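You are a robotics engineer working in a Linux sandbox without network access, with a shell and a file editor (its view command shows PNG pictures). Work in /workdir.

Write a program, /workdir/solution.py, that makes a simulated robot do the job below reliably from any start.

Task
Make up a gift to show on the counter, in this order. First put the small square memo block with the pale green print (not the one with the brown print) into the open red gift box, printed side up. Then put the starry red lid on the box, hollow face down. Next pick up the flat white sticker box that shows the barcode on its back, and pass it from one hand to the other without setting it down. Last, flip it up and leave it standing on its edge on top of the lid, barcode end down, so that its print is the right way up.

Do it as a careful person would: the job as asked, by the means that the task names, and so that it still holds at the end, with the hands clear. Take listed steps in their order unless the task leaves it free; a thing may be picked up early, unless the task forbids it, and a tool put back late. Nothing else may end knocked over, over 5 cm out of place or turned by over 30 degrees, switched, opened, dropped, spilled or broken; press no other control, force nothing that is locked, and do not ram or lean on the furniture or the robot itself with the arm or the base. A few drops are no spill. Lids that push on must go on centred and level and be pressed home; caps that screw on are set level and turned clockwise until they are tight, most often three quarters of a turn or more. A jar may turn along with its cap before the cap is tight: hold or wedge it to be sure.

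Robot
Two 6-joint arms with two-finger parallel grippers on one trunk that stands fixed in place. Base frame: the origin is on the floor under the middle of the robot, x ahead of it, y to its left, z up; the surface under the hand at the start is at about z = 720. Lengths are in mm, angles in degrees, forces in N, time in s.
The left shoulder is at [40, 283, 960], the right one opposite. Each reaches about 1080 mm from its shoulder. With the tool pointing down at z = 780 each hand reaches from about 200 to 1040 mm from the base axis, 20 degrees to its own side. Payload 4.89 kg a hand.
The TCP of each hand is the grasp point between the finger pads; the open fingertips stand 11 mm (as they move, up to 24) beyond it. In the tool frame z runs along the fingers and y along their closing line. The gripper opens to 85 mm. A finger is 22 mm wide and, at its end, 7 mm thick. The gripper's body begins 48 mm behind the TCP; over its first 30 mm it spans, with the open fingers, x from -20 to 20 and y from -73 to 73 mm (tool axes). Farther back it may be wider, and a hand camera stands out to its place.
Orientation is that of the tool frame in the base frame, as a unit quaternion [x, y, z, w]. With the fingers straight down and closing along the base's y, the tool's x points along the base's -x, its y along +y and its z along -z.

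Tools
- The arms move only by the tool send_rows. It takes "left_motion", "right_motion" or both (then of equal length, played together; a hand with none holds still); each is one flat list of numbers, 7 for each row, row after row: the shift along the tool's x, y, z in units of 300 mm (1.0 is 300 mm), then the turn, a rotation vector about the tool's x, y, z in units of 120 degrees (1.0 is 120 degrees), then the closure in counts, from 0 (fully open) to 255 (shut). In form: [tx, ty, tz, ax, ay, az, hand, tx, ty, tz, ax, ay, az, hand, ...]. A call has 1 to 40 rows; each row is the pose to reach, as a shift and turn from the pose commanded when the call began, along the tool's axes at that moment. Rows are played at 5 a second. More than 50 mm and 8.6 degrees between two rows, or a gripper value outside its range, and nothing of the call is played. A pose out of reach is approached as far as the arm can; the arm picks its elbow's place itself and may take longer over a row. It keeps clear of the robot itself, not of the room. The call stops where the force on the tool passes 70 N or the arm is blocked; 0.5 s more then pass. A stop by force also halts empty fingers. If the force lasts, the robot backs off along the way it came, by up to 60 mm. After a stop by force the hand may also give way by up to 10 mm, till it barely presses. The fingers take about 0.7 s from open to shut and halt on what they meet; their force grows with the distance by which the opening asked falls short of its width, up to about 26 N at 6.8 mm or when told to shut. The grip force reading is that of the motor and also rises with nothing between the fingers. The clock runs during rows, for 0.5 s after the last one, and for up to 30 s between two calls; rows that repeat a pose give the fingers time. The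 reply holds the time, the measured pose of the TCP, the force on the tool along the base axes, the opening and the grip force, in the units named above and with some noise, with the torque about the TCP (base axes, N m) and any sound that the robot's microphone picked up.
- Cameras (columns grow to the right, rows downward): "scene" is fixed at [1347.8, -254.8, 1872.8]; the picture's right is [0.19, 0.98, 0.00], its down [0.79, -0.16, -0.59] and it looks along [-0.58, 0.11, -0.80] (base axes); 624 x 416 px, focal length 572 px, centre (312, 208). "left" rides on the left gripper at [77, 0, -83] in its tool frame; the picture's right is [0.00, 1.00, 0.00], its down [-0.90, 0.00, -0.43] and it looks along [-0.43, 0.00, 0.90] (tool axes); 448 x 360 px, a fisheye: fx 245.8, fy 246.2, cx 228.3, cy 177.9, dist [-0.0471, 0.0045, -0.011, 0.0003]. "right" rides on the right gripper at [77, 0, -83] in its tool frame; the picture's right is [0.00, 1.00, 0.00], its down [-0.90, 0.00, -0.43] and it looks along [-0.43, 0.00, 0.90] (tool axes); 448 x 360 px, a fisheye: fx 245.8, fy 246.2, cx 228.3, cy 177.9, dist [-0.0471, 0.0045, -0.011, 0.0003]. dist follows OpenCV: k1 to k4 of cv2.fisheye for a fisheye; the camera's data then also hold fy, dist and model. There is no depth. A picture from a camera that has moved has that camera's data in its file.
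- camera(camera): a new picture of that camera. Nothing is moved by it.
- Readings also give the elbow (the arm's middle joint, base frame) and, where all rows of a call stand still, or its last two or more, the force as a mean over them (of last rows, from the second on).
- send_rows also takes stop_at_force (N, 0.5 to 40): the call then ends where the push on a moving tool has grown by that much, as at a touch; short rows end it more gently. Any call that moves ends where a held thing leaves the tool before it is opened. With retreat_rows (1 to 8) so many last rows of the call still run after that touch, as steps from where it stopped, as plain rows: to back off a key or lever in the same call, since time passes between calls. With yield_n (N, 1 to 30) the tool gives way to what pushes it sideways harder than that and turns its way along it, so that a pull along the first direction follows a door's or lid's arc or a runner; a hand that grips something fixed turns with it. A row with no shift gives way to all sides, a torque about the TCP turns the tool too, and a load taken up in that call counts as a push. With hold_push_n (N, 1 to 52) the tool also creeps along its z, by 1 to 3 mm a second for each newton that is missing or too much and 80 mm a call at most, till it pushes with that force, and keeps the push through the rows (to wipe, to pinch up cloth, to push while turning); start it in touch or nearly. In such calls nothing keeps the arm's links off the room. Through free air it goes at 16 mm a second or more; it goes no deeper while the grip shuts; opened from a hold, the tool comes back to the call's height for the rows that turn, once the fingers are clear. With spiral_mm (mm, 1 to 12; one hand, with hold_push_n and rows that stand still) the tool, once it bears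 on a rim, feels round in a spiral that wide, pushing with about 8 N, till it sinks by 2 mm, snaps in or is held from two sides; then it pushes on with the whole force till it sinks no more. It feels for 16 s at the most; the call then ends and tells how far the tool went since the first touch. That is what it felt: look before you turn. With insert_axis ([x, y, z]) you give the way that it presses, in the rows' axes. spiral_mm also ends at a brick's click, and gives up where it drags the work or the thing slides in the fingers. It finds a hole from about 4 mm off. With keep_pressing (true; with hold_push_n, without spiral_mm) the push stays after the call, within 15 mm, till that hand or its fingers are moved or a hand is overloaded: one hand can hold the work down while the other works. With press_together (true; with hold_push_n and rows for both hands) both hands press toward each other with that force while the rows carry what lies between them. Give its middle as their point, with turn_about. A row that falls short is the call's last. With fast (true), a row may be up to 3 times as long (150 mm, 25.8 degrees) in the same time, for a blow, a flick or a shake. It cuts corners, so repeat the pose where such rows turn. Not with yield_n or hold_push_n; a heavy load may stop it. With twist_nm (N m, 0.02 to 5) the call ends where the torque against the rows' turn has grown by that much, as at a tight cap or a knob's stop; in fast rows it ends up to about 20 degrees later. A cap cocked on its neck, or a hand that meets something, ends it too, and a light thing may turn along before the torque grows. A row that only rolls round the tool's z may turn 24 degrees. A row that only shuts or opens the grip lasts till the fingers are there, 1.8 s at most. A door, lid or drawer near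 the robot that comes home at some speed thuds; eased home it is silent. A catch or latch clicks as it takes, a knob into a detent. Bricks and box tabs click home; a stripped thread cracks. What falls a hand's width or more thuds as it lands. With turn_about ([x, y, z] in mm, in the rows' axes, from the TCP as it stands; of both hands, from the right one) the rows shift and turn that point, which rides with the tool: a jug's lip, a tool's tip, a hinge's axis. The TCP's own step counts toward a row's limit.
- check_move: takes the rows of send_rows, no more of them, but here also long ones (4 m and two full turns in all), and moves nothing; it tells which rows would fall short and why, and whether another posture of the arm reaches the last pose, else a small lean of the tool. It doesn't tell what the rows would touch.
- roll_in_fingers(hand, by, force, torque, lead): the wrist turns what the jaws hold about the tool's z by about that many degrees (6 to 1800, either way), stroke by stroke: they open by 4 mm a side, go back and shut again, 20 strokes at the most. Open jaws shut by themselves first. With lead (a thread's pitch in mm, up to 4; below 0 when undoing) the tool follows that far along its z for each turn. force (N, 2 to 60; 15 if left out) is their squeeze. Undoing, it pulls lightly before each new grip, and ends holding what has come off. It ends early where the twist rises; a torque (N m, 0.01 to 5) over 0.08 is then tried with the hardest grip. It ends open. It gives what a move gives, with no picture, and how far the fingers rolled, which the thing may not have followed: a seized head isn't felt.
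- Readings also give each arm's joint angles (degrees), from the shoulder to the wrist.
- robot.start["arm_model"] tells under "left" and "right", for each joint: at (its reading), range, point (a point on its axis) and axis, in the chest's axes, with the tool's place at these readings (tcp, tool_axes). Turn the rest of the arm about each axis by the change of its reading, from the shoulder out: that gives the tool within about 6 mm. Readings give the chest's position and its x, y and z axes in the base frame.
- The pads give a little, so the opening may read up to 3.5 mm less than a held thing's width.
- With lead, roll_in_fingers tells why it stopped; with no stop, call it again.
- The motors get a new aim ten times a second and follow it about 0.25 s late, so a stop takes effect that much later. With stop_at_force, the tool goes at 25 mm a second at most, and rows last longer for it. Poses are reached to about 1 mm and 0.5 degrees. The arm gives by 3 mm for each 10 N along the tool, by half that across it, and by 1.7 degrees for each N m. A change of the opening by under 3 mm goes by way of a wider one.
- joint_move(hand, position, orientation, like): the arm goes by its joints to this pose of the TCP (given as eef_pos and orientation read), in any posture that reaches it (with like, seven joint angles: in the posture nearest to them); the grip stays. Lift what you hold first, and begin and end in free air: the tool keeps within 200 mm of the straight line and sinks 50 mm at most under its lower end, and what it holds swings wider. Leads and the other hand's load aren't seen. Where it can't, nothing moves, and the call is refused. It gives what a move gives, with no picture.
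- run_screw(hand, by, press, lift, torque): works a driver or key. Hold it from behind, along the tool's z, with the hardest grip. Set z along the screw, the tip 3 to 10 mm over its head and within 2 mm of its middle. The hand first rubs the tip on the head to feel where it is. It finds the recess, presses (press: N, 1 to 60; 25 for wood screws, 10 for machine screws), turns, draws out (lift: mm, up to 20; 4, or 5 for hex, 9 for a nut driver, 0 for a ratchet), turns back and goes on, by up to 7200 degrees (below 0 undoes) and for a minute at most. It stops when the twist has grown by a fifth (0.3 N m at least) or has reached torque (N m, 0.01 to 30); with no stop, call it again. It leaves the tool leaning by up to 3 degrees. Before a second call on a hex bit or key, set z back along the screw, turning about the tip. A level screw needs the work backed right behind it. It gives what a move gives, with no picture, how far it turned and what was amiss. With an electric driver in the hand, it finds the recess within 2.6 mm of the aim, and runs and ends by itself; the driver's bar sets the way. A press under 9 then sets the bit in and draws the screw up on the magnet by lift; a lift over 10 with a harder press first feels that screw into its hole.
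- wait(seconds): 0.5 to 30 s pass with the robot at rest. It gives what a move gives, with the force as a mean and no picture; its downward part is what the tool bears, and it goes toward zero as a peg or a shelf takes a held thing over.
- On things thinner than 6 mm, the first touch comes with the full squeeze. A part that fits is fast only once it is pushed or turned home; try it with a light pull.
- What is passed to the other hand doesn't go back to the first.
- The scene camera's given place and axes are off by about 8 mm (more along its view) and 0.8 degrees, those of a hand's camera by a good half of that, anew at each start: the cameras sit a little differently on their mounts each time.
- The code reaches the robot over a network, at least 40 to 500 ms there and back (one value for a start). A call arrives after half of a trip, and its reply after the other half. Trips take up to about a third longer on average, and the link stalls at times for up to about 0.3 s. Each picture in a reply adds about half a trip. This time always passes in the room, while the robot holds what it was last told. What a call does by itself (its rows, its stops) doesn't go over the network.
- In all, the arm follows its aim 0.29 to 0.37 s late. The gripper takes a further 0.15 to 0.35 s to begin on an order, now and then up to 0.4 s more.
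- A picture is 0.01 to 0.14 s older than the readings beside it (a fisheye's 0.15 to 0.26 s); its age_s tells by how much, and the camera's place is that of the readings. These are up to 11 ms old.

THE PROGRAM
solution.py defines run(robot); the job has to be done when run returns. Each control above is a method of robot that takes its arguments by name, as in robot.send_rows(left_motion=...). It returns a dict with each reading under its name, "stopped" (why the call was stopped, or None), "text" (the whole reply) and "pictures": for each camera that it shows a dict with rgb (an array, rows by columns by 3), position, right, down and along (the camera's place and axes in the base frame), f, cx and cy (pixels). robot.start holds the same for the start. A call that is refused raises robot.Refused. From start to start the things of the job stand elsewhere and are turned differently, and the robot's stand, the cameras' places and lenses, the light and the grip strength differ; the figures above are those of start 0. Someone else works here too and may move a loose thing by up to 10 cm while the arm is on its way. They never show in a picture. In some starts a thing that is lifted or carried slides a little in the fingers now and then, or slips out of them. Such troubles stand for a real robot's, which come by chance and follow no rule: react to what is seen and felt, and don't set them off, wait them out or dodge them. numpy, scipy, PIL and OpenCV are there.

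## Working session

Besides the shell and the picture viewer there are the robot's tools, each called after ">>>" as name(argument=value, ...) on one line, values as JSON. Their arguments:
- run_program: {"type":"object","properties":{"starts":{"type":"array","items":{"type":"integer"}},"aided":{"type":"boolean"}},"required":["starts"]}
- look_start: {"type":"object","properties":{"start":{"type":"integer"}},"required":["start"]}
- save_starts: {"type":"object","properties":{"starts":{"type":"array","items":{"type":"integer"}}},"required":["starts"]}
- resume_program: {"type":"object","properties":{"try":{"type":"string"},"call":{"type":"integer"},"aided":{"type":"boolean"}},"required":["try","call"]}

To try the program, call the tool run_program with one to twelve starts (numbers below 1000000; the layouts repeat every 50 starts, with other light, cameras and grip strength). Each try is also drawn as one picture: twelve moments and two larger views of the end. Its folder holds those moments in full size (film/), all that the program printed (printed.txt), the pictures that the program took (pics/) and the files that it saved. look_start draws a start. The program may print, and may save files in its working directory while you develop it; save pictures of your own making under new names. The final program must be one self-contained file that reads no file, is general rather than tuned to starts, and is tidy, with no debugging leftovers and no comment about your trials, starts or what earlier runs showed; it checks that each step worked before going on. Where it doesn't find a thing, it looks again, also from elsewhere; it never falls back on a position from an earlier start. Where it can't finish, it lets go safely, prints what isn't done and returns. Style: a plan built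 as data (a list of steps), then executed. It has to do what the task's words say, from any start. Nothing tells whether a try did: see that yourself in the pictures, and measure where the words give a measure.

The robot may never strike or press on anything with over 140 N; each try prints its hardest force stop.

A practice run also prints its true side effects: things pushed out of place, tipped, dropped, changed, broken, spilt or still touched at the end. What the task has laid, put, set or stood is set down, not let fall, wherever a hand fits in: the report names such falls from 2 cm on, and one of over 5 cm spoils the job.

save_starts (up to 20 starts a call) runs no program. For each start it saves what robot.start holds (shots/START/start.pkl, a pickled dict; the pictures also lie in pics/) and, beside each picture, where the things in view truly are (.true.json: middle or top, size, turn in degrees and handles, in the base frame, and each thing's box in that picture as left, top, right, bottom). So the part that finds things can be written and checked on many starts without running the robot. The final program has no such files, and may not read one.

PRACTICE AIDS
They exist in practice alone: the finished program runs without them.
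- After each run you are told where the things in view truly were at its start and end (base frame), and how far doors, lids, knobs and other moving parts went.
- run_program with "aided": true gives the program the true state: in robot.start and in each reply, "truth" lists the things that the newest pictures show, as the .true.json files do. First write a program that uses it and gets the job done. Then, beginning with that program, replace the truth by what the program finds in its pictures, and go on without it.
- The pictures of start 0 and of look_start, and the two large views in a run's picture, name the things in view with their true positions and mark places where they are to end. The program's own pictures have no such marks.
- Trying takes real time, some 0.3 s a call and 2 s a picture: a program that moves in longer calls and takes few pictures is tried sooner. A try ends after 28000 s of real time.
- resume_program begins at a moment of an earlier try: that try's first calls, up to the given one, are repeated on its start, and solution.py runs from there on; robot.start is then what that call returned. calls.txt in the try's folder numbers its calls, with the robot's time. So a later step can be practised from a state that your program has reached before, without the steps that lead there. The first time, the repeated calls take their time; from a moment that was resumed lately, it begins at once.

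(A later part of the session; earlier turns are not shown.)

View /workdir/dev/sheet0.png

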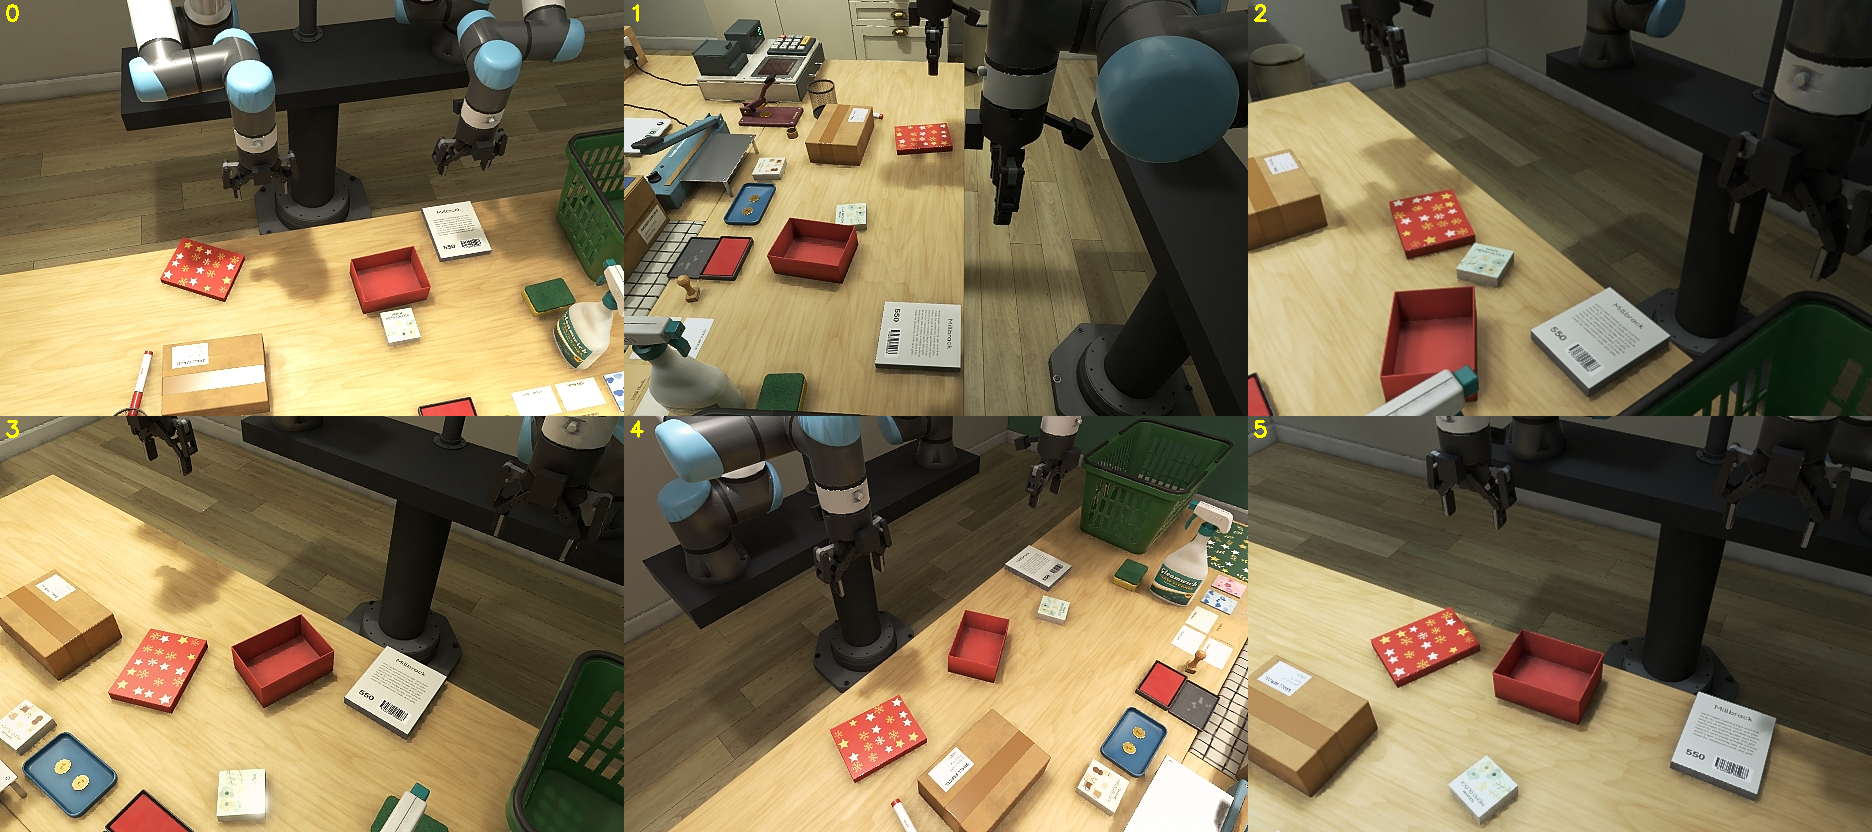

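View /workdir/dev/sheet6.png

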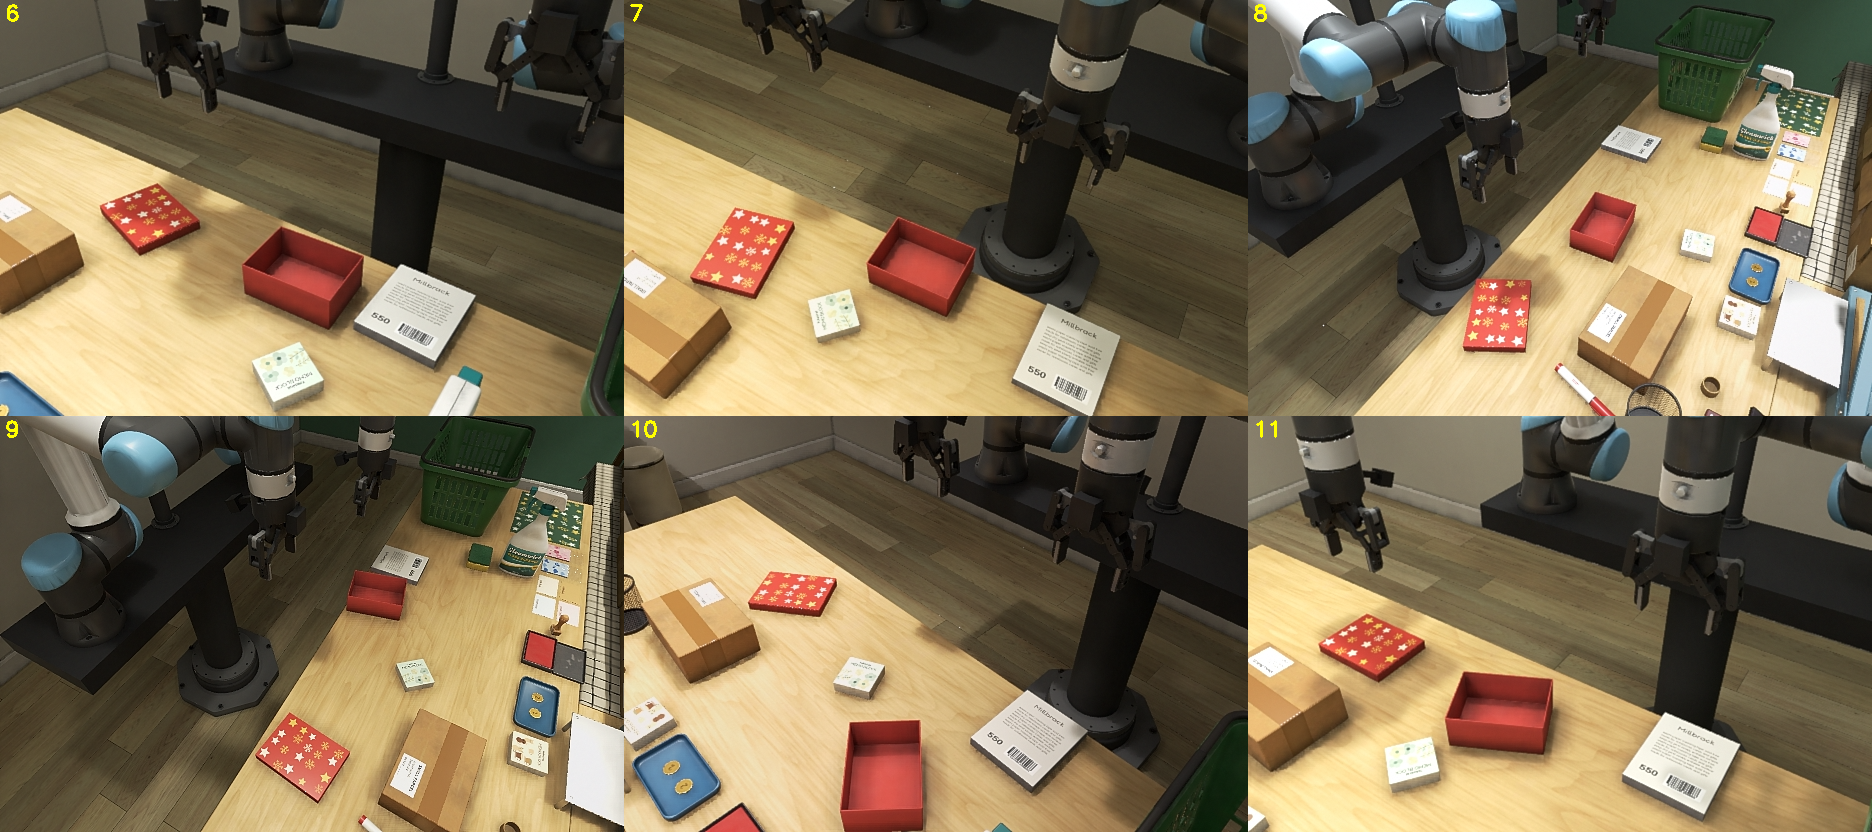

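View /workdir/dev/sheet12.png

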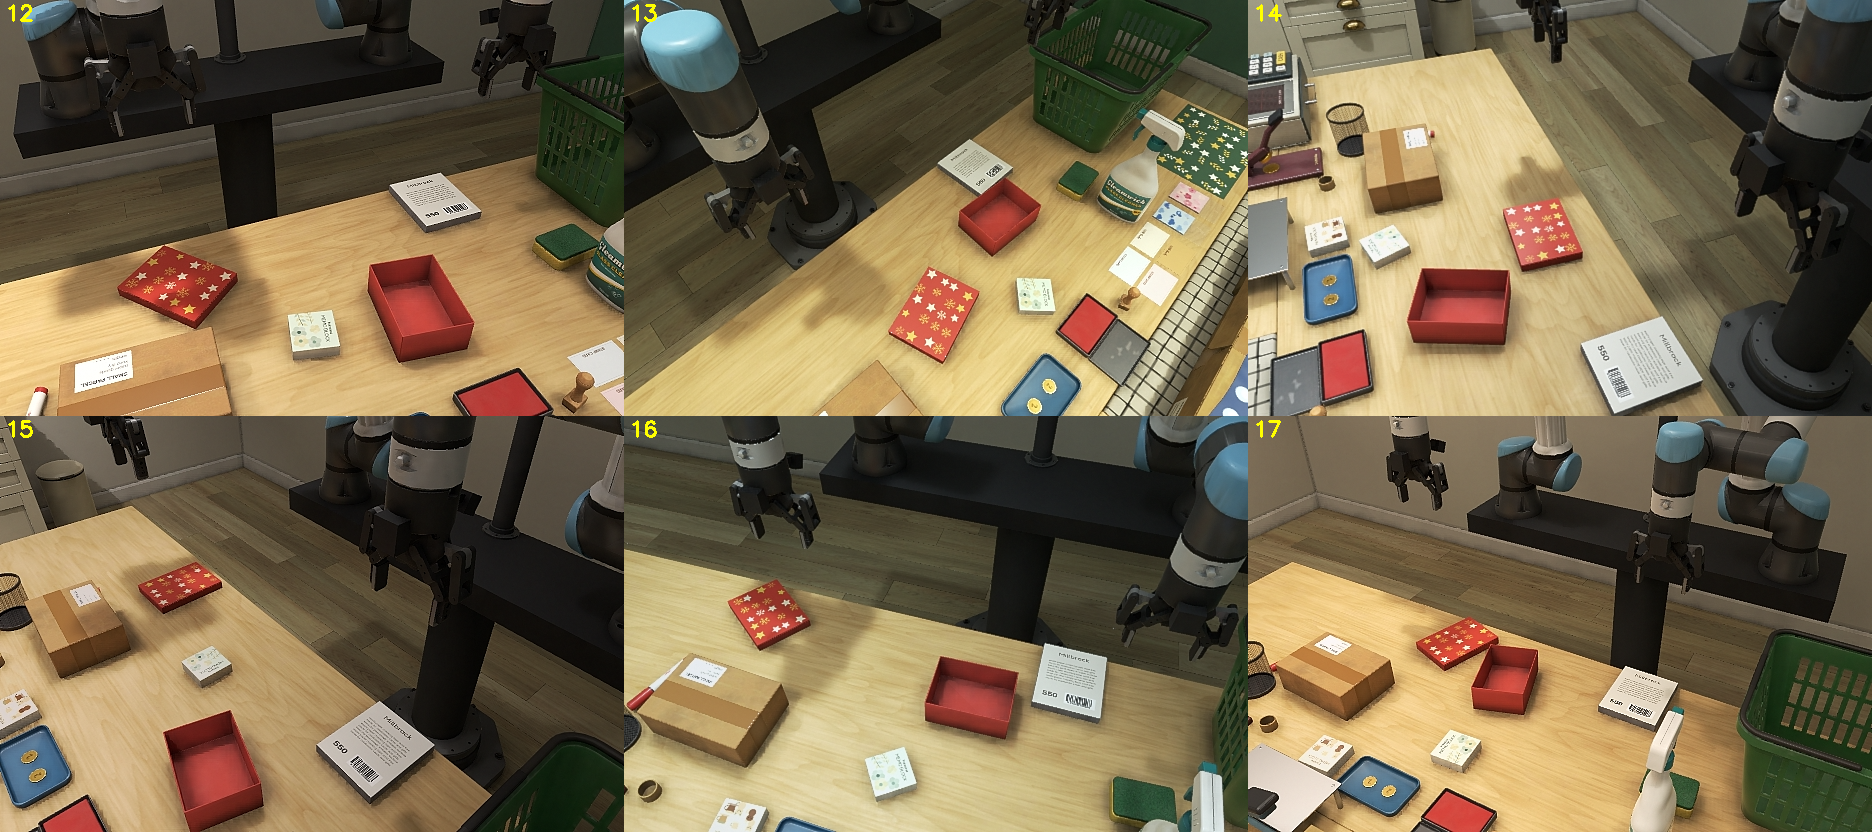

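View /workdir/dev/sheet24.png

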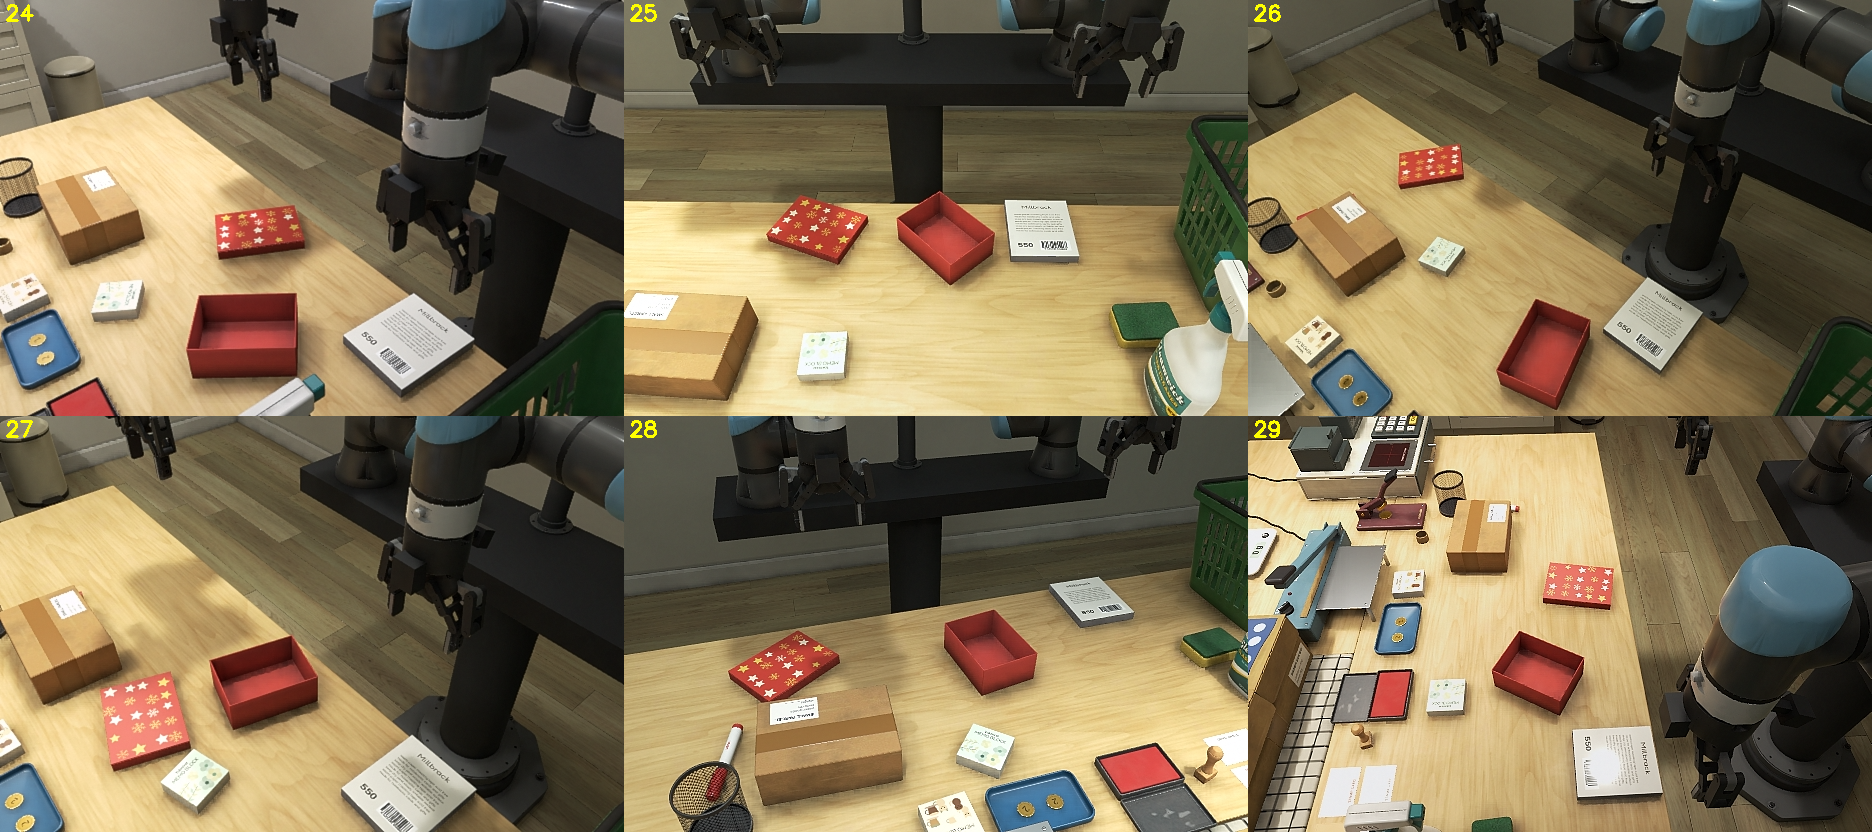

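```bash
cd /workdir; for k in "parcel" "shopping basket \[" "spray bottle \[" "sponge" "pen pot" "marker"; do grep "$k" dev/tab.txt | sort | uniq -c; done
```

```text
      2      parcel [860.0, -320.0, 755.0] [200.0, 140.0, 70.0] -93.0 0 [720.0, 790.0]
      2      parcel [860.0, -370.0, 755.0] [200.0, 140.0, 70.0] -93.0 0 [720.0, 790.0]
      4      parcel [860.0, -420.0, 755.0] [200.0, 140.0, 70.0] -93.0 0 [720.0, 790.0]
      2      parcel [910.0, -320.0, 755.0] [200.0, 140.0, 70.0] -93.0 0 [720.0, 790.0]
      8      parcel [910.0, -370.0, 755.0] [200.0, 140.0, 70.0] -93.0 0 [720.0, 790.0]
      1      parcel [910.0, -420.0, 755.0] [200.0, 140.0, 70.0] -93.0 0 [720.0, 790.0]
      2      parcel [960.0, -320.0, 755.0] [200.0, 140.0, 70.0] -93.0 0 [720.0, 790.0]
      1      parcel [960.0, -370.0, 755.0] [200.0, 140.0, 70.0] -93.0 0 [720.0, 790.0]
      1      parcel [960.0, -420.0, 755.0] [200.0, 140.0, 70.0] -93.0 0 [720.0, 790.0]
      3      shopping basket [680.0, 615.0, 835.0] [430.0, 300.0, 230.0] -90.0 0 [720.0, 950.0]
      2      shopping basket [680.0, 715.0, 835.0] [430.0, 300.0, 230.0] -90.0 0 [720.0, 950.0]
      1      shopping basket [730.0, 615.0, 835.0] [430.0, 300.0, 230.0] -90.0 0 [720.0, 950.0]
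      4      shopping basket [730.0, 665.0, 835.0] [430.0, 300.0, 230.0] -90.0 0 [720.0, 950.0]
      1      shopping basket [730.0, 715.0, 835.0] [430.0, 300.0, 230.0] -90.0 0 [720.0, 950.0]
      3      shopping basket [780.0, 715.0, 835.0] [430.0, 300.0, 230.0] -90.0 0 [720.0, 950.0]
      2      spray bottle [1015.0, 425.0, 855.0] [111.0, 58.0, 270.0] 0.0 0 [720.0, 990.0]
      4      spray bottle [915.0, 325.0, 855.0] [111.0, 58.0, 270.0] 0.0 0 [720.0, 990.0]
      1      spray bottle [915.0, 375.0, 855.0] [111.0, 58.0, 270.0] 0.0 0 [720.0, 990.0]
      1      spray bottle [915.0, 425.0, 855.0] [111.0, 58.0, 270.0] 0.0 0 [720.0, 990.0]
      1      spray bottle [965.0, 325.0, 855.0] [111.0, 58.0, 270.0] 0.0 0 [720.0, 990.0]
      8      spray bottle [965.0, 375.0, 855.0] [111.0, 58.0, 270.0] 0.0 0 [720.0, 990.0]
      1      spray bottle [965.0, 425.0, 855.0] [111.0, 58.0, 270.0] 0.0 0 [720.0, 990.0]
      4      sponge [805.0, 320.0, 736.0] None None None None
      2      sponge [805.0, 370.0, 736.0] None None None None
      2      sponge [805.0, 420.0, 736.0] None None None None
      2      sponge [855.0, 320.0, 736.0] None None None None
      8      sponge [855.0, 370.0, 736.0] None None None None
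      1      sponge [855.0, 420.0, 736.0] None None None None
      2      sponge [905.0, 320.0, 736.0] None None None None
      1      sponge [905.0, 370.0, 736.0] None None None None
      2      sponge [905.0, 420.0, 736.0] None None None None
      1      pen pot [1050.0, -478.0, 769.0] [80.0, 80.0, 98.0] -90.0 0 [720.0, 818.0]
      1      pen pot [950.0, -528.0, 769.0] [80.0, 80.0, 98.0] -90.0 0 [720.0, 818.0]
      2      pen pot [950.0, -578.0, 769.0] [80.0, 80.0, 98.0] -90.0 0 [720.0, 818.0]
      2      marker pen [832.0, -525.0, 729.0] [135.0, 20.0, 18.0] -15.0 0 [720.0, 738.0]
      3      marker pen [832.0, -575.0, 729.0] [135.0, 20.0, 18.0] -15.0 0 [720.0, 738.0]
      1      marker pen [882.0, -475.0, 729.0] [135.0, 20.0, 18.0] -15.0 0 [720.0, 738.0]
      3      marker pen [882.0, -525.0, 729.0] [135.0, 20.0, 18.0] -15.0 0 [720.0, 738.0]
      2      marker pen [932.0, -475.0, 729.0] [135.0, 20.0, 18.0] -15.0 0 [720.0, 738.0]
```

```bash
cd /workdir; cat > dev/kin.py <<'E'
import numpy as np
from scipy.spatial.transform import Rotation as Rot
SIDE={'left':1.0,'right':-1.0}
def pose(p,R):
    T=np.eye(4);T[:3,:3]=R;T[:3,3]=p;return T
def rot(axis,deg):
    a=np.array(axis,float);return Rot.from_rotvec(a/np.linalg.norm(a)*np.radians(deg)).as_matrix()
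DOWN=np.diag([-1.,1,-1])
def ik(hand,T):
    s=SIDE[hand];M=np.array([1,s,1.])
    z=T[:3,2]*M;x=T[:3,0]*M
    W=T[:3,3]*M-242.1*z-np.array([60,420,960.])
    d=np.hypot(W[0],W[1])
    if d<140:return None
    h=np.arctan2(W[1],W[0])+np.arcsin(134/d)
    u=np.array([np.cos(h),np.sin(h),0]);v=np.array([-np.sin(h),np.cos(h),0])
    a=np.cross(z,v);n=np.linalg.norm(a);a/=n
    P=W-100*a;pu,pz=P@u,P[2];r=np.hypot(pu,pz)
    c=(r*r-425**2-392**2)/(2*425*392)
    if abs(c)>1:return None
    q4=np.arccos(c);q2=np.arctan2(pu,pz)-np.arctan2(392*np.sin(q4),425+392*c)
    q5=q2+q4+np.pi/2-np.arctan2(a@u,a[2]);q5=(q5+np.radians(76))%(2*np.pi)-np.radians(76)
    q6=np.arccos(-z@v)
    q7=np.arctan2(-x@np.cross(-z,a),-x@a)
    return np.degrees([-h,q2,q4,q5,q6,q7])
if __name__=='__main__':
    import pickle
    for s in (0,1,5):
        d=pickle.load(open(f'shots/{s}/start.pkl','rb'))
        for h in SIDE:
            print(ik(h,pose(d[h+'_eef_pos'],Rot.from_quat(d[h+'_orientation']).as_matrix())).round(1),d[h+'_joint angles'])
E
python3 dev/kin.py
cat > dev/base.py <<'E'
import numpy as np, time, pickle
from scipy.spatial.transform import Rotation as Rot
HANDS=('left','right')
def pose(p,R):
    T=np.eye(4);T[:3,:3]=R;T[:3,3]=p;return T
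def rot(axis,deg):
    a=np.array(axis,float);return Rot.from_rotvec(a/np.linalg.norm(a)*np.radians(deg)).as_matrix()
DOWN=np.diag([-1.,1,-1])
X,Y,Z=np.eye(3)
def lerp(A,B,t):
    r=Rot.from_matrix(A[:3,:3].T@B[:3,:3]).as_rotvec()
    return pose(A[:3,3]*(1-t)+B[:3,3]*t,A[:3,:3]@Rot.from_rotvec(r*t).as_matrix())
def dist(A,B):
    return np.linalg.norm(A[:3,3]-B[:3,3]),np.degrees(Rot.from_matrix(A[:3,:3].T@B[:3,:3]).magnitude())
class Rig:
    def __init__(s,robot):
        s.r=robot;s.last=robot.start;s.grip={h:0 for h in HANDS};s.cmd={h:s.meas(h) for h in HANDS};s.truth={}
        s.note(robot.start)
    def note(s,r):
        if 'left_eef_pos' in r: s.last=r
        for t in r.get('truth',[]) or []:
            if 'centre' in t: s.truth[t['name']]=t
    def meas(s,h):
        return pose(s.last[h+'_eef_pos'],Rot.from_quat(s.last[h+'_orientation']).as_matrix())
    def row(s,h,T,g):
        D=np.linalg.inv(s.cmd[h])@T
        return [*(D[:3,3]/300),*(np.degrees(Rot.from_matrix(D[:3,:3]).as_rotvec())/120),g]
    def play(s,paths,grip={},**kw):
        s.grip.update(grip)
        n=len(next(iter(paths.values())))
        for i in range(0,n,40):
            a={h+'_motion':[float(v) for T in P[i:i+40] for v in s.row(h,T,s.grip[h])] for h,P in paths.items()}
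            r=s.r.send_rows(**a,**kw);s.note(r)
            for h,P in paths.items():
                s.cmd[h]=P[i:i+40][-1] if not (r['stopped'] or 'hold_push_n' in kw) else s.meas(h)
            if r['stopped']: print('STOP',r['stopped']);break
        return r
    def move(s,goal,grip={},mm=40,deg=8,hold=0,**kw):
        n=max(1,*[int(np.ceil(max(dist(s.cmd[h],T)[0]/mm,dist(s.cmd[h],T)[1]/deg))) for h,T in goal.items()])
        return s.play({h:[lerp(s.cmd[h],T,(i+1)/n) for i in range(n)]+[T]*hold for h,T in goal.items()},grip,**kw)
    def show(s,tag=''):
        r=s.last
        for h in HANDS:
            T=s.meas(h);e=np.degrees(Rot.from_matrix(T[:3,:3]@s.cmd[h][:3,:3].T).as_rotvec())
            print(tag,'t',r['time'],h,r[h+'_eef_pos'],'err',(T[:3,3]-s.cmd[h][:3,3]).round(1),e.round(2),'F',r[h+'_contact_force'],'M',r[h+'_moment'],'w',r[h+'_gripper_width'],r[h+'_gripper_force'])
    def check(s,goal):
        n=len(next(iter(goal.values())))
        r=s.r.check_move(**{h+'_motion':[float(v) for T in P for v in s.row(h,T,s.grip[h])] for h,P in goal.items()})
        return r
E
cat > dev/e1.py <<'E'
def run(robot):
    g=Rig(robot);print(robot.start.keys(), [m for m in dir(robot) if not m.startswith('_')])
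    t=time.time()
    r=g.move({'left':pose([650,150,1050],DOWN),'right':pose([650,-250,1050],DOWN)});print(time.time()-t)
    print(r.keys(),r['pictures'].keys());print(r['text']);g.show()
    t=time.time();r=robot.camera(camera='left');print(time.time()-t,r.keys(),r['text']);print(r.get('truth'))
    r=g.check({'left':[pose([1100,150,750],DOWN)]});print({k:v for k,v in r.items()})
    r=g.check({'left':[pose([700,150,900],DOWN)]});print({k:v for k,v in r.items()})
    for sep in (200,160,130,100):
        r=g.check({'left':[pose([700,sep/2,900],rot(Z,-90)@DOWN)],'right':[pose([700,-sep/2,900],rot(Z,90)@DOWN)]});print(sep,r['text'])
    # look at the right gripper from the side
    r=g.move({'right':pose([700,-130,950],DOWN),'left':pose([620,170,1000],rot(Z,-60)@rot(Y,-50)@DOWN)});g.show()
    robot.camera(camera='left');robot.camera(camera='scene')
    for c in (60,120,180,220,255):
        g.move({'right':g.cmd['right']},{'right':c});g.show(str(c))
    robot.camera(camera='left');robot.camera(camera='right')
    print(robot.wait(seconds=0.5)['text'])
E
cat dev/base.py dev/e1.py > solution.py
```

```text
[  8.2  19.   95.3 114.3  90.    8.2] [8.2, 19.0, 0.0, 95.4, 114.4, 90.0, 8.2]
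[  6.1  16.8  95.3 112.1  90.    6.1] [6.1, 16.9, 0.0, 95.3, 112.2, 90.0, 6.1]
[ 11.5   3.3 100.7 104.   90.   11.5] [11.5, 3.3, 0.0, 100.7, 104.0, 90.0, 11.5]
[ -1.1  14.6  93.1 107.7  90.   -1.1] [-1.1, 14.6, 0.0, 93.1, 107.7, 90.0, -1.1]
[  8.9  12.3  88.8 101.1  90.    8.9] [8.8, 12.3, 0.0, 88.8, 101.1, 90.0, 8.8]
[  4.7  15.2 100.3 115.5  90.    4.7] [4.7, 15.2, 0.0, 100.3, 115.5, 90.0, 4.7]
```

>>> run_program(starts=[0], aided=true)

```text
start 0: the program ran to its end; ended at 16 s after 19 calls; force stops 0; side effects: none; picture: runs/004_start0/film.png
truly, at the start (base frame, mm): memo block middle [860.0, 27.0, 731.0], turned 90.0 degrees; red gift box top [753.0, 30.0, 721.0], turned 93.0 degrees; gift box lid middle [637.0, -379.0, 730.0], turned -119.0 degrees; red gift box middle [753.0, 30.0, 750.0], turned 93.0 degrees; winter sticker box middle [641.0, 230.0, 729.0], turned -90.0 degrees; shopping basket right handle middle [731.0, 503.0, 954.0], turned to 90.0 degrees (shut 90.0, open -12.0); spray bottle trigger middle [928.0, 375.0, 945.0], turned to -0.0 degrees (shut 0.0, open 20.0); sponge middle [855.0, 370.0, 736.0]; parcel middle [910.0, -370.0, 755.0], turned -93.0 degrees; spray bottle middle [965.0, 375.0, 855.0], turned 0.0 degrees
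truly, at the end (base frame, mm): memo block middle [860.0, 27.0, 731.0], turned 90.0 degrees; red gift box top [753.0, 30.0, 721.0], turned 93.0 degrees; gift box lid middle [637.0, -379.0, 730.0], turned -119.0 degrees; red gift box middle [753.0, 30.0, 750.0], turned 93.0 degrees; winter sticker box middle [641.0, 230.0, 729.0], turned -90.0 degrees; shopping basket right handle middle [731.0, 503.0, 954.0], turned to 90.0 degrees (shut 90.0, open -12.0); parcel middle [910.0, -370.0, 755.0], turned -93.0 degrees; spray bottle trigger middle [928.0, 375.0, 945.0], turned to -0.0 degrees (shut 0.0, open 20.0); sponge middle [855.0, 370.0, 736.0]; spray bottle middle [965.0, 375.0, 855.0], turned 0.0 degrees; coin dish middle [1082.0, -100.0, 727.0], turned -90.0 degrees; memo block middle [1078.0, -230.0, 731.0], turned -86.0 degrees
truly, parts that move: shopping basket right handle turns from 90 (shut) to -12 (open) degrees: 90 at the start, 90 to 90 on the way, 90 at the end; spray bottle trigger turns from 0 (shut) to 20 (open) degrees: -0 at the start, -0 to -0 on the way, -0 at the end
23.0], [822.0, 412.0, 723.0], [828.0, 323.0, 737.0]], 'top_z': 752.0}], 'pictures': {}}
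200 every row is in reach
160 every row is in reach
130 every row is in reach
100 every row is in reach
 t 6.4 left [619.6, 171.0, 999.8] err [-0.4  1.  -0.2] [-0.12 -0.05  0.02] F [-0.3, 0.2, -0.2] M [-0.03, 0.03, -0.03] w 85.2 0.0
 t 6.4 right [699.0, -130.1, 949.2] err [-1.  -0.1 -0.8] [0. 0. 0.] F [0.1, -0.1, 0.1] M [-0.02, 0.04, 0.0] w 85.1 0.1
60 t 8.6 left [619.6, 170.9, 1000.0] err [-0.4  0.9  0. ] [ 0.11 -0.06  0.07] F [0.6, 0.5, -0.2] M [0.03, -0.01, 0.02] w 85.2 0.0
60 t 8.6 right [698.8, -130.5, 949.5] err [-1.2 -0.5 -0.5] [0. 0. 0.] F [0.8, 0.2, -0.4] M [-0.01, -0.01, 0.0] w 65.2 0.2
120 t 10.1 left [619.6, 170.9, 999.9] err [-0.4  0.9 -0.1] [ 0.11 -0.06  0.07] F [-0.6, -0.1, -0.2] M [0.01, -0.02, -0.01] w 85.2 0.1
120 t 10.1 right [698.8, -130.5, 949.5] err [-1.2 -0.5 -0.5] [0. 0. 0.] F [-0.2, 0.2, -0.4] M [0.02, 0.01, -0.03] w 45.2 0.1
180 t 11.5 left [619.6, 170.9, 999.9] err [-0.4  0.9 -0.1] [ 0.11 -0.06  0.07] F [0.9, 0.4, -0.5] M [0.01, 0.03, 0.0] w 85.2 0.1
180 t 11.5 right [698.8, -130.5, 949.5] err [-1.2 -0.5 -0.5] [0. 0. 0.] F [1.3, -0.6, -0.3] M [0.0, 0.0, 0.02] w 25.3 0.0
220 t 12.9 left [619.6, 170.9, 1000.0] err [-0.4  0.9  0. ] [ 0.11 -0.06  0.07] F [0.3, -0.4, 0.2] M [-0.03, 0.0, 0.01] w 85.2 0.0
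220 t 12.9 right [698.8, -130.5, 949.5] err [-1.2 -0.5 -0.5] [0. 0. 0.] F [0.1, 0.0, -0.5] M [0.0, 0.0, 0.03] w 11.4 0.0
255 t 14.2 left [619.6, 170.9, 999.9] err [-0.4  0.9 -0.1] [ 0.11 -0.06  0.07] F [0.2, 0.8, -0.5] M [-0.01, 0.02, 0.01] w 85.2 0.0
255 t 14.2 right [698.8, -130.5, 949.5] err [-1.2 -0.5 -0.5] [0. 0. 0.] F [-0.3, 0.1, -0.5] M [0.01, -0.02, 0.0] w 0.0 20.1
time: 16.1
left_eef_pos: [619.6, 170.9, 1000.0]
left_orientation: [0.453, 0.785, -0.21, 0.366]
left_contact_force: [-0.2, 0.6, -0.5]
left_mean force: [-0.04, -0.06, 0.07]
left_moment: [-0.03, -0.02, 0.01]
left_gripper_width: 85.2
left_gripper_force: 0.1
left_joint angles: [-5.6, 10.6, 0.0, 122.2, 159.1, 45.8, -54.8]
left_elbow: [140.8, 418.1, 1378.2]
right_eef_pos: [698.8, -130.5, 949.5]
right_orientation: [0.0, 1.0, 0.0, 0.0]
right_contact_force: [0.6, -0.8, 1.0]
right_mean force: [-0.01, -0.13, 0.36]
right_moment: [-0.01, 0.01, 0.0]
right_gripper_width: 0.0
right_gripper_force: 20.1
right_joint angles: [13.4, 31.1, 0.0, 78.7, 109.8, 90.0, 13.4]
right_elbow: [273.4, -361.9, 1323.4]
chest position: [0.1, -0.1, 960.2]
chest axes: [[1.0, 0.0, 0.0], [0.0, 1.0, 0.0], [0.0, 0.0, 1.0]]
```

```bash
cd /workdir; ls runs/004_start0 runs/004_start0/pics; cat runs/004_start0/calls.txt | cut -c1-150; cut -c1-700 runs/004_start0/printed.txt | head -42
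```

```text
runs/004_start0:
calls.txt
film
film.png
pics
printed.txt
solution.py

runs/004_start0/pics:
000_left.json
000_left.png
000_right.json
000_right.png
000_scene.json
000_scene.png
002_left.json
002_left.png
011_left.json
011_left.png
012_scene.json
012_scene.png
019_left.json
019_left.png
020_right.json
020_right.png
1 1.5 s send_rows
2 1.8 s camera
3 2.1 s check_move
4 2.3 s check_move
5 2.6 s check_move
6 2.9 s check_move
7 3.2 s check_move
8 3.5 s check_move
9 6.4 s send_rows
10 6.7 s camera
11 7.1 s camera
12 8.6 s send_rows
13 10.1 s send_rows
14 11.5 s send_rows
15 12.9 s send_rows
16 14.2 s send_rows
17 14.4 s camera
18 14.8 s camera
19 16.1 s wait
dict_keys(['stopped', 'text', 'time', 'left_eef_pos', 'left_orientation', 'left_contact_force', 'left_moment', 'left_gripper_width', 'left_gripper_force', 'left_joint angles', 'left_elbow', 'right_eef_pos', 'right_orientation', 'right_contact_force', 'right_moment', 'right_gripper_width', 'right_gripper_force', 'right_joint angles', 'right_elbow', 'chest position', 'chest axes', 'truth', 'pictures', 'arm_model']) ['Refused', 'start']
2.5261857509613037
dict_keys(['stopped', 'text', 'time', 'left_eef_pos', 'left_orientation', 'left_contact_force', 'left_moment', 'left_gripper_width', 'left_gripper_force', 'left_joint angles', 'left_elbow', 'right_eef_pos', 'right_orientation', 'right_contact_force', 'right_moment', 'right_gripper_width', 'right_gripper_force', 'right_joint angles', 'right_elbow', "left joints allow a turn about the tool's z of", "right joints allow a turn about the tool's z of", 'chest position', 'chest axes', 'truth', 'pictures']) dict_keys([])
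time: 1.5
left_eef_pos: [648.7, 150.3, 1050.0]
left_orientation: [0.0, 1.0, 0.0, 0.0]
left_contact_force: [-0.1, 0.5, -0.2]
left_moment: [-0.02, -0.04, -0.02]
left_gripper_width: 85.2
left_gripper_force: 0.1
left_joint angles: [12.7, 20.3, 0.0, 79.5, 99.8, 90.0, 12.6]
left_elbow: [202.7, 379.9, 1359.9]
right_eef_pos: [650.0, -249.3, 1050.9]
right_orientation: [0.0, 1.0, 0.0, 0.0]
right_contact_force: [-0.6, 0.1, 0.5]
right_moment: [-0.01, 0.0, 0.01]
right_gripper_width: 85.1
right_gripper_force: 0.0
right_joint angles: [3.5, 15.7, 0.0, 85.5, 101.3, 90.0, 3.6]
right_elbow: [173.0, -406.6, 1371.1]
left joints allow a turn about the tool's z of: [180.0, -160.0]
right joints allow a turn about the tool's z of: [170.0, -170.0]
chest position: [-0.0, -0.1, 960.2]
chest axes: [[1.0, -0.0001, 0.0002], [0.0001, 1.0, 0.0], [-0.0002, 0.0, 1.0]]
 t 1.5 left [648.7, 150.3, 1050.0] err [-1.3  0.3  0. ] [0. 0. 0.] F [-0.1, 0.5, -0.2] M [-0.02, -0.04, -0.02] w 85.2 0.1
 t 1.5 right [650.0, -249.3, 1050.9] err [0.  0.7 0.9] [0. 0. 0.] F [-0.6, 0.1, 0.5] M [-0.01, 0.0, 0.01] w 85.1 0.0
2.2087950706481934 dict_keys(['stopped', 'text', 'taken', 'truth', 'pictures']) taken
[{'name': 'memo block', 'centre': [860.0, 27.0, 731.0], 'size': [70.0, 70.0, 22.0], 'yaw': 90.0, 'tilt': 0, 'foot_top_z': [720.0, 742.0]}, {'name': 'red gift box', 'top': [753.0, 30.0, 721.0], 'size': [140.0, 100.0], 'yaw': 93.0}, {'name': 'gift box lid', 'centre': [637.0, -379.0, 730.0], 'size': [158.0, 118.0, 20.0], 'yaw': -119.0, 'tilt': 0, 'foot_top_z': [720.0, 740.0]}, {'name': 'red gift box', 'centre': [753.0, 30.0, 750.0], 'size': [150.0, 110.0, 60.0], 'yaw': 93.0, 'tilt': 0, 'foot_top_z': [720.0, 780.0]}, {'name': 'winter sticker box', 'centre': [641.0, 230.0, 729.0], 'size': [125.0, 18.0, 148.0], 'yaw': -90.0, 'tilt':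 90, 'foot_top_z': [720.0, 738.0]}, {'name': 'spray bottle trigger
{'stopped': None, 'text': 'left hand would fall short: row 1 (row 1: joint 3 at its end (1 is at the shoulder); short by 197.0 mm and 0.0 degrees; no clear posture reaches the last pose from here)', 'left hand would fall short': 'row 1 (row 1: joint 3 at its end (1 is at the shoulder); short by 197.0 mm and 0.0 degrees; no clear posture reaches the last pose from here)', 'truth': [{'name': 'memo block', 'centre': [860.0, 27.0, 731.0], 'size': [70.0, 70.0, 22.0], 'yaw': 90.0, 'tilt': 0, 'foot_top_z': [720.0, 742.0]}, {'name': 'red gift box', 'top': [753.0, 30.0, 721.0], 'size': [140.0, 100.0], 'yaw': 93.0}, {'name': 'gift box lid', 'centre': [637.0, -379.0, 730.0], 'size': [158.0, 118.0, 20.0
{'stopped': None, 'text': 'every row is in reach', 'every row is in reach': '', 'truth': [{'name': 'memo block', 'centre': [860.0, 27.0, 731.0], 'size': [70.0, 70.0, 22.0], 'yaw': 90.0, 'tilt': 0, 'foot_top_z': [720.0, 742.0]}, {'name': 'red gift box', 'top': [753.0, 30.0, 721.0], 'size': [140.0, 100.0], 'yaw': 93.0}, {'name': 'gift box lid', 'centre': [637.0, -379.0, 730.0], 'size': [158.0, 118.0, 20.0], 'yaw': -119.0, 'tilt': 0, 'foot_top_z': [720.0, 740.0]}, {'name': 'red gift box', 'centre': [753.0, 30.0, 750.0], 'size': [150.0, 110.0, 60.0], 'yaw': 93.0, 'tilt': 0, 'foot_top_z': [720.0, 780.0]}, {'name': 'winter sticker box', 'centre': [641.0, 230.0, 729.0], 'size': [125.0, 18.0, 148.0]
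200 every row is in reach
160 every row is in reach
130 every row is in reach
100 every row is in reach
 t 6.4 left [619.6, 171.0, 999.8] err [-0.4  1.  -0.2] [-0.12 -0.05  0.02] F [-0.3, 0.2, -0.2] M [-0.03, 0.03, -0.03] w 85.2 0.0
 t 6.4 right [699.0, -130.1, 949.2] err [-1.  -0.1 -0.8] [0. 0. 0.] F [0.1, -0.1, 0.1] M [-0.02, 0.04, 0.0] w 85.1 0.1
60 t 8.6 left [619.6, 170.9, 1000.0] err [-0.4  0.9  0. ] [ 0.11 -0.06  0.07] F [0.6, 0.5, -0.2] M [0.03, -0.01, 0.02] w 85.2 0.0
60 t 8.6 right [698.8, -130.5, 949.5] err [-1.2 -0.5 -0.5] [0. 0. 0.] F [0.8, 0.2, -0.4] M [-0.01, -0.01, 0.0] w 65.2 0.2
120 t 10.1 left [619.6, 170.9, 999.9] err [-0.4  0.9 -0.1] [ 0.11 -0.06  0.07] F [-0.6, -0.1, -0.2] M [0.01, -0.02, -0.01] w 85.2 0.1
120 t 10.1 right [698.8, -130.5, 949.5] err [-1.2 -0.5 -0.5] [0. 0. 0.] F [-0.2, 0.2, -0.4] M [0.02, 0.01, -0.03] w 45.2 0.1
180 t 11.5 left [619.6, 170.9, 999.9] err [-0.4  0.9 -0.1] [ 0.11 -0.06  0.07] F [0.9, 0.4, -0.5] M [0.01, 0.03, 0.0] w 85.2 0.1
180 t 11.5 right [698.8, -130.5, 949.5] err [-1.2 -0.5 -0.5] [0. 0. 0.] F [1.3, -0.6, -0.3] M [0.0, 0.0, 0.02] w 25.3 0.0
```

```bash
cd /workdir; cat > dev/cat.py <<'E'
import sys,cv2,numpy as np
# usage: cat.py out scale cols files...
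out,sc,cols=sys.argv[1],float(sys.argv[2]),int(sys.argv[3])
ims=[cv2.resize(cv2.imread(f),None,fx=sc,fy=sc,interpolation=cv2.INTER_CUBIC if sc>1 else cv2.INTER_AREA) for f in sys.argv[4:]]
H=max(i.shape[0] for i in ims);W=max(i.shape[1] for i in ims)
ims=[cv2.copyMakeBorder(i,0,H-i.shape[0],0,W-i.shape[1],0) for i in ims]
while len(ims)%cols: ims.append(np.zeros_like(ims[0]))
cv2.imwrite(out,np.vstack([np.hstack(ims[i:i+cols]) for i in range(0,len(ims),cols)]))
E
P=runs/004_start0/pics; python3 dev/cat.py dev/v.png 1.6 2 $P/002_left.png $P/011_left.png $P/019_left.png $P/020_right.png; cat $P/002_left.json $P/011_left.json $P/019_left.json
```

```text
{"position": [571.6, 150.8, 1132.1], "right": [0.0016, 1.0, 0.0001], "down": [0.9033, -0.0014, 0.4289], "along": [0.4289, -0.0007, -0.9033], "f": 245.8, "cx": 228.3, "cy": 177.9, "fy": 246.2, "dist": [-0.0471, 0.0045, -0.011, 0.0003], "model": "fisheye", "age_s": 0.176}{"position": [563.1, 268.5, 993.7], "right": [0.8663, 0.4995, 0.0001], "down": [0.1251, -0.2171, 0.9681], "along": [0.4836, -0.8387, -0.2506], "f": 245.8, "cx": 228.3, "cy": 177.9, "fy": 246.2, "dist": [-0.0471, 0.0045, -0.011, 0.0003], "model": "fisheye", "age_s": 0.167}{"position": [563.0, 268.6, 993.8], "right": [0.8661, 0.4998, -0.0002], "down": [0.1256, -0.2171, 0.968], "along": [0.4838, -0.8385, -0.2508], "f": 245.8, "cx": 228.3, "cy": 177.9, "fy": 246.2, "dist": [-0.0471, 0.0045, -0.011, 0.0003], "model": "fisheye", "age_s": 0.166}
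```

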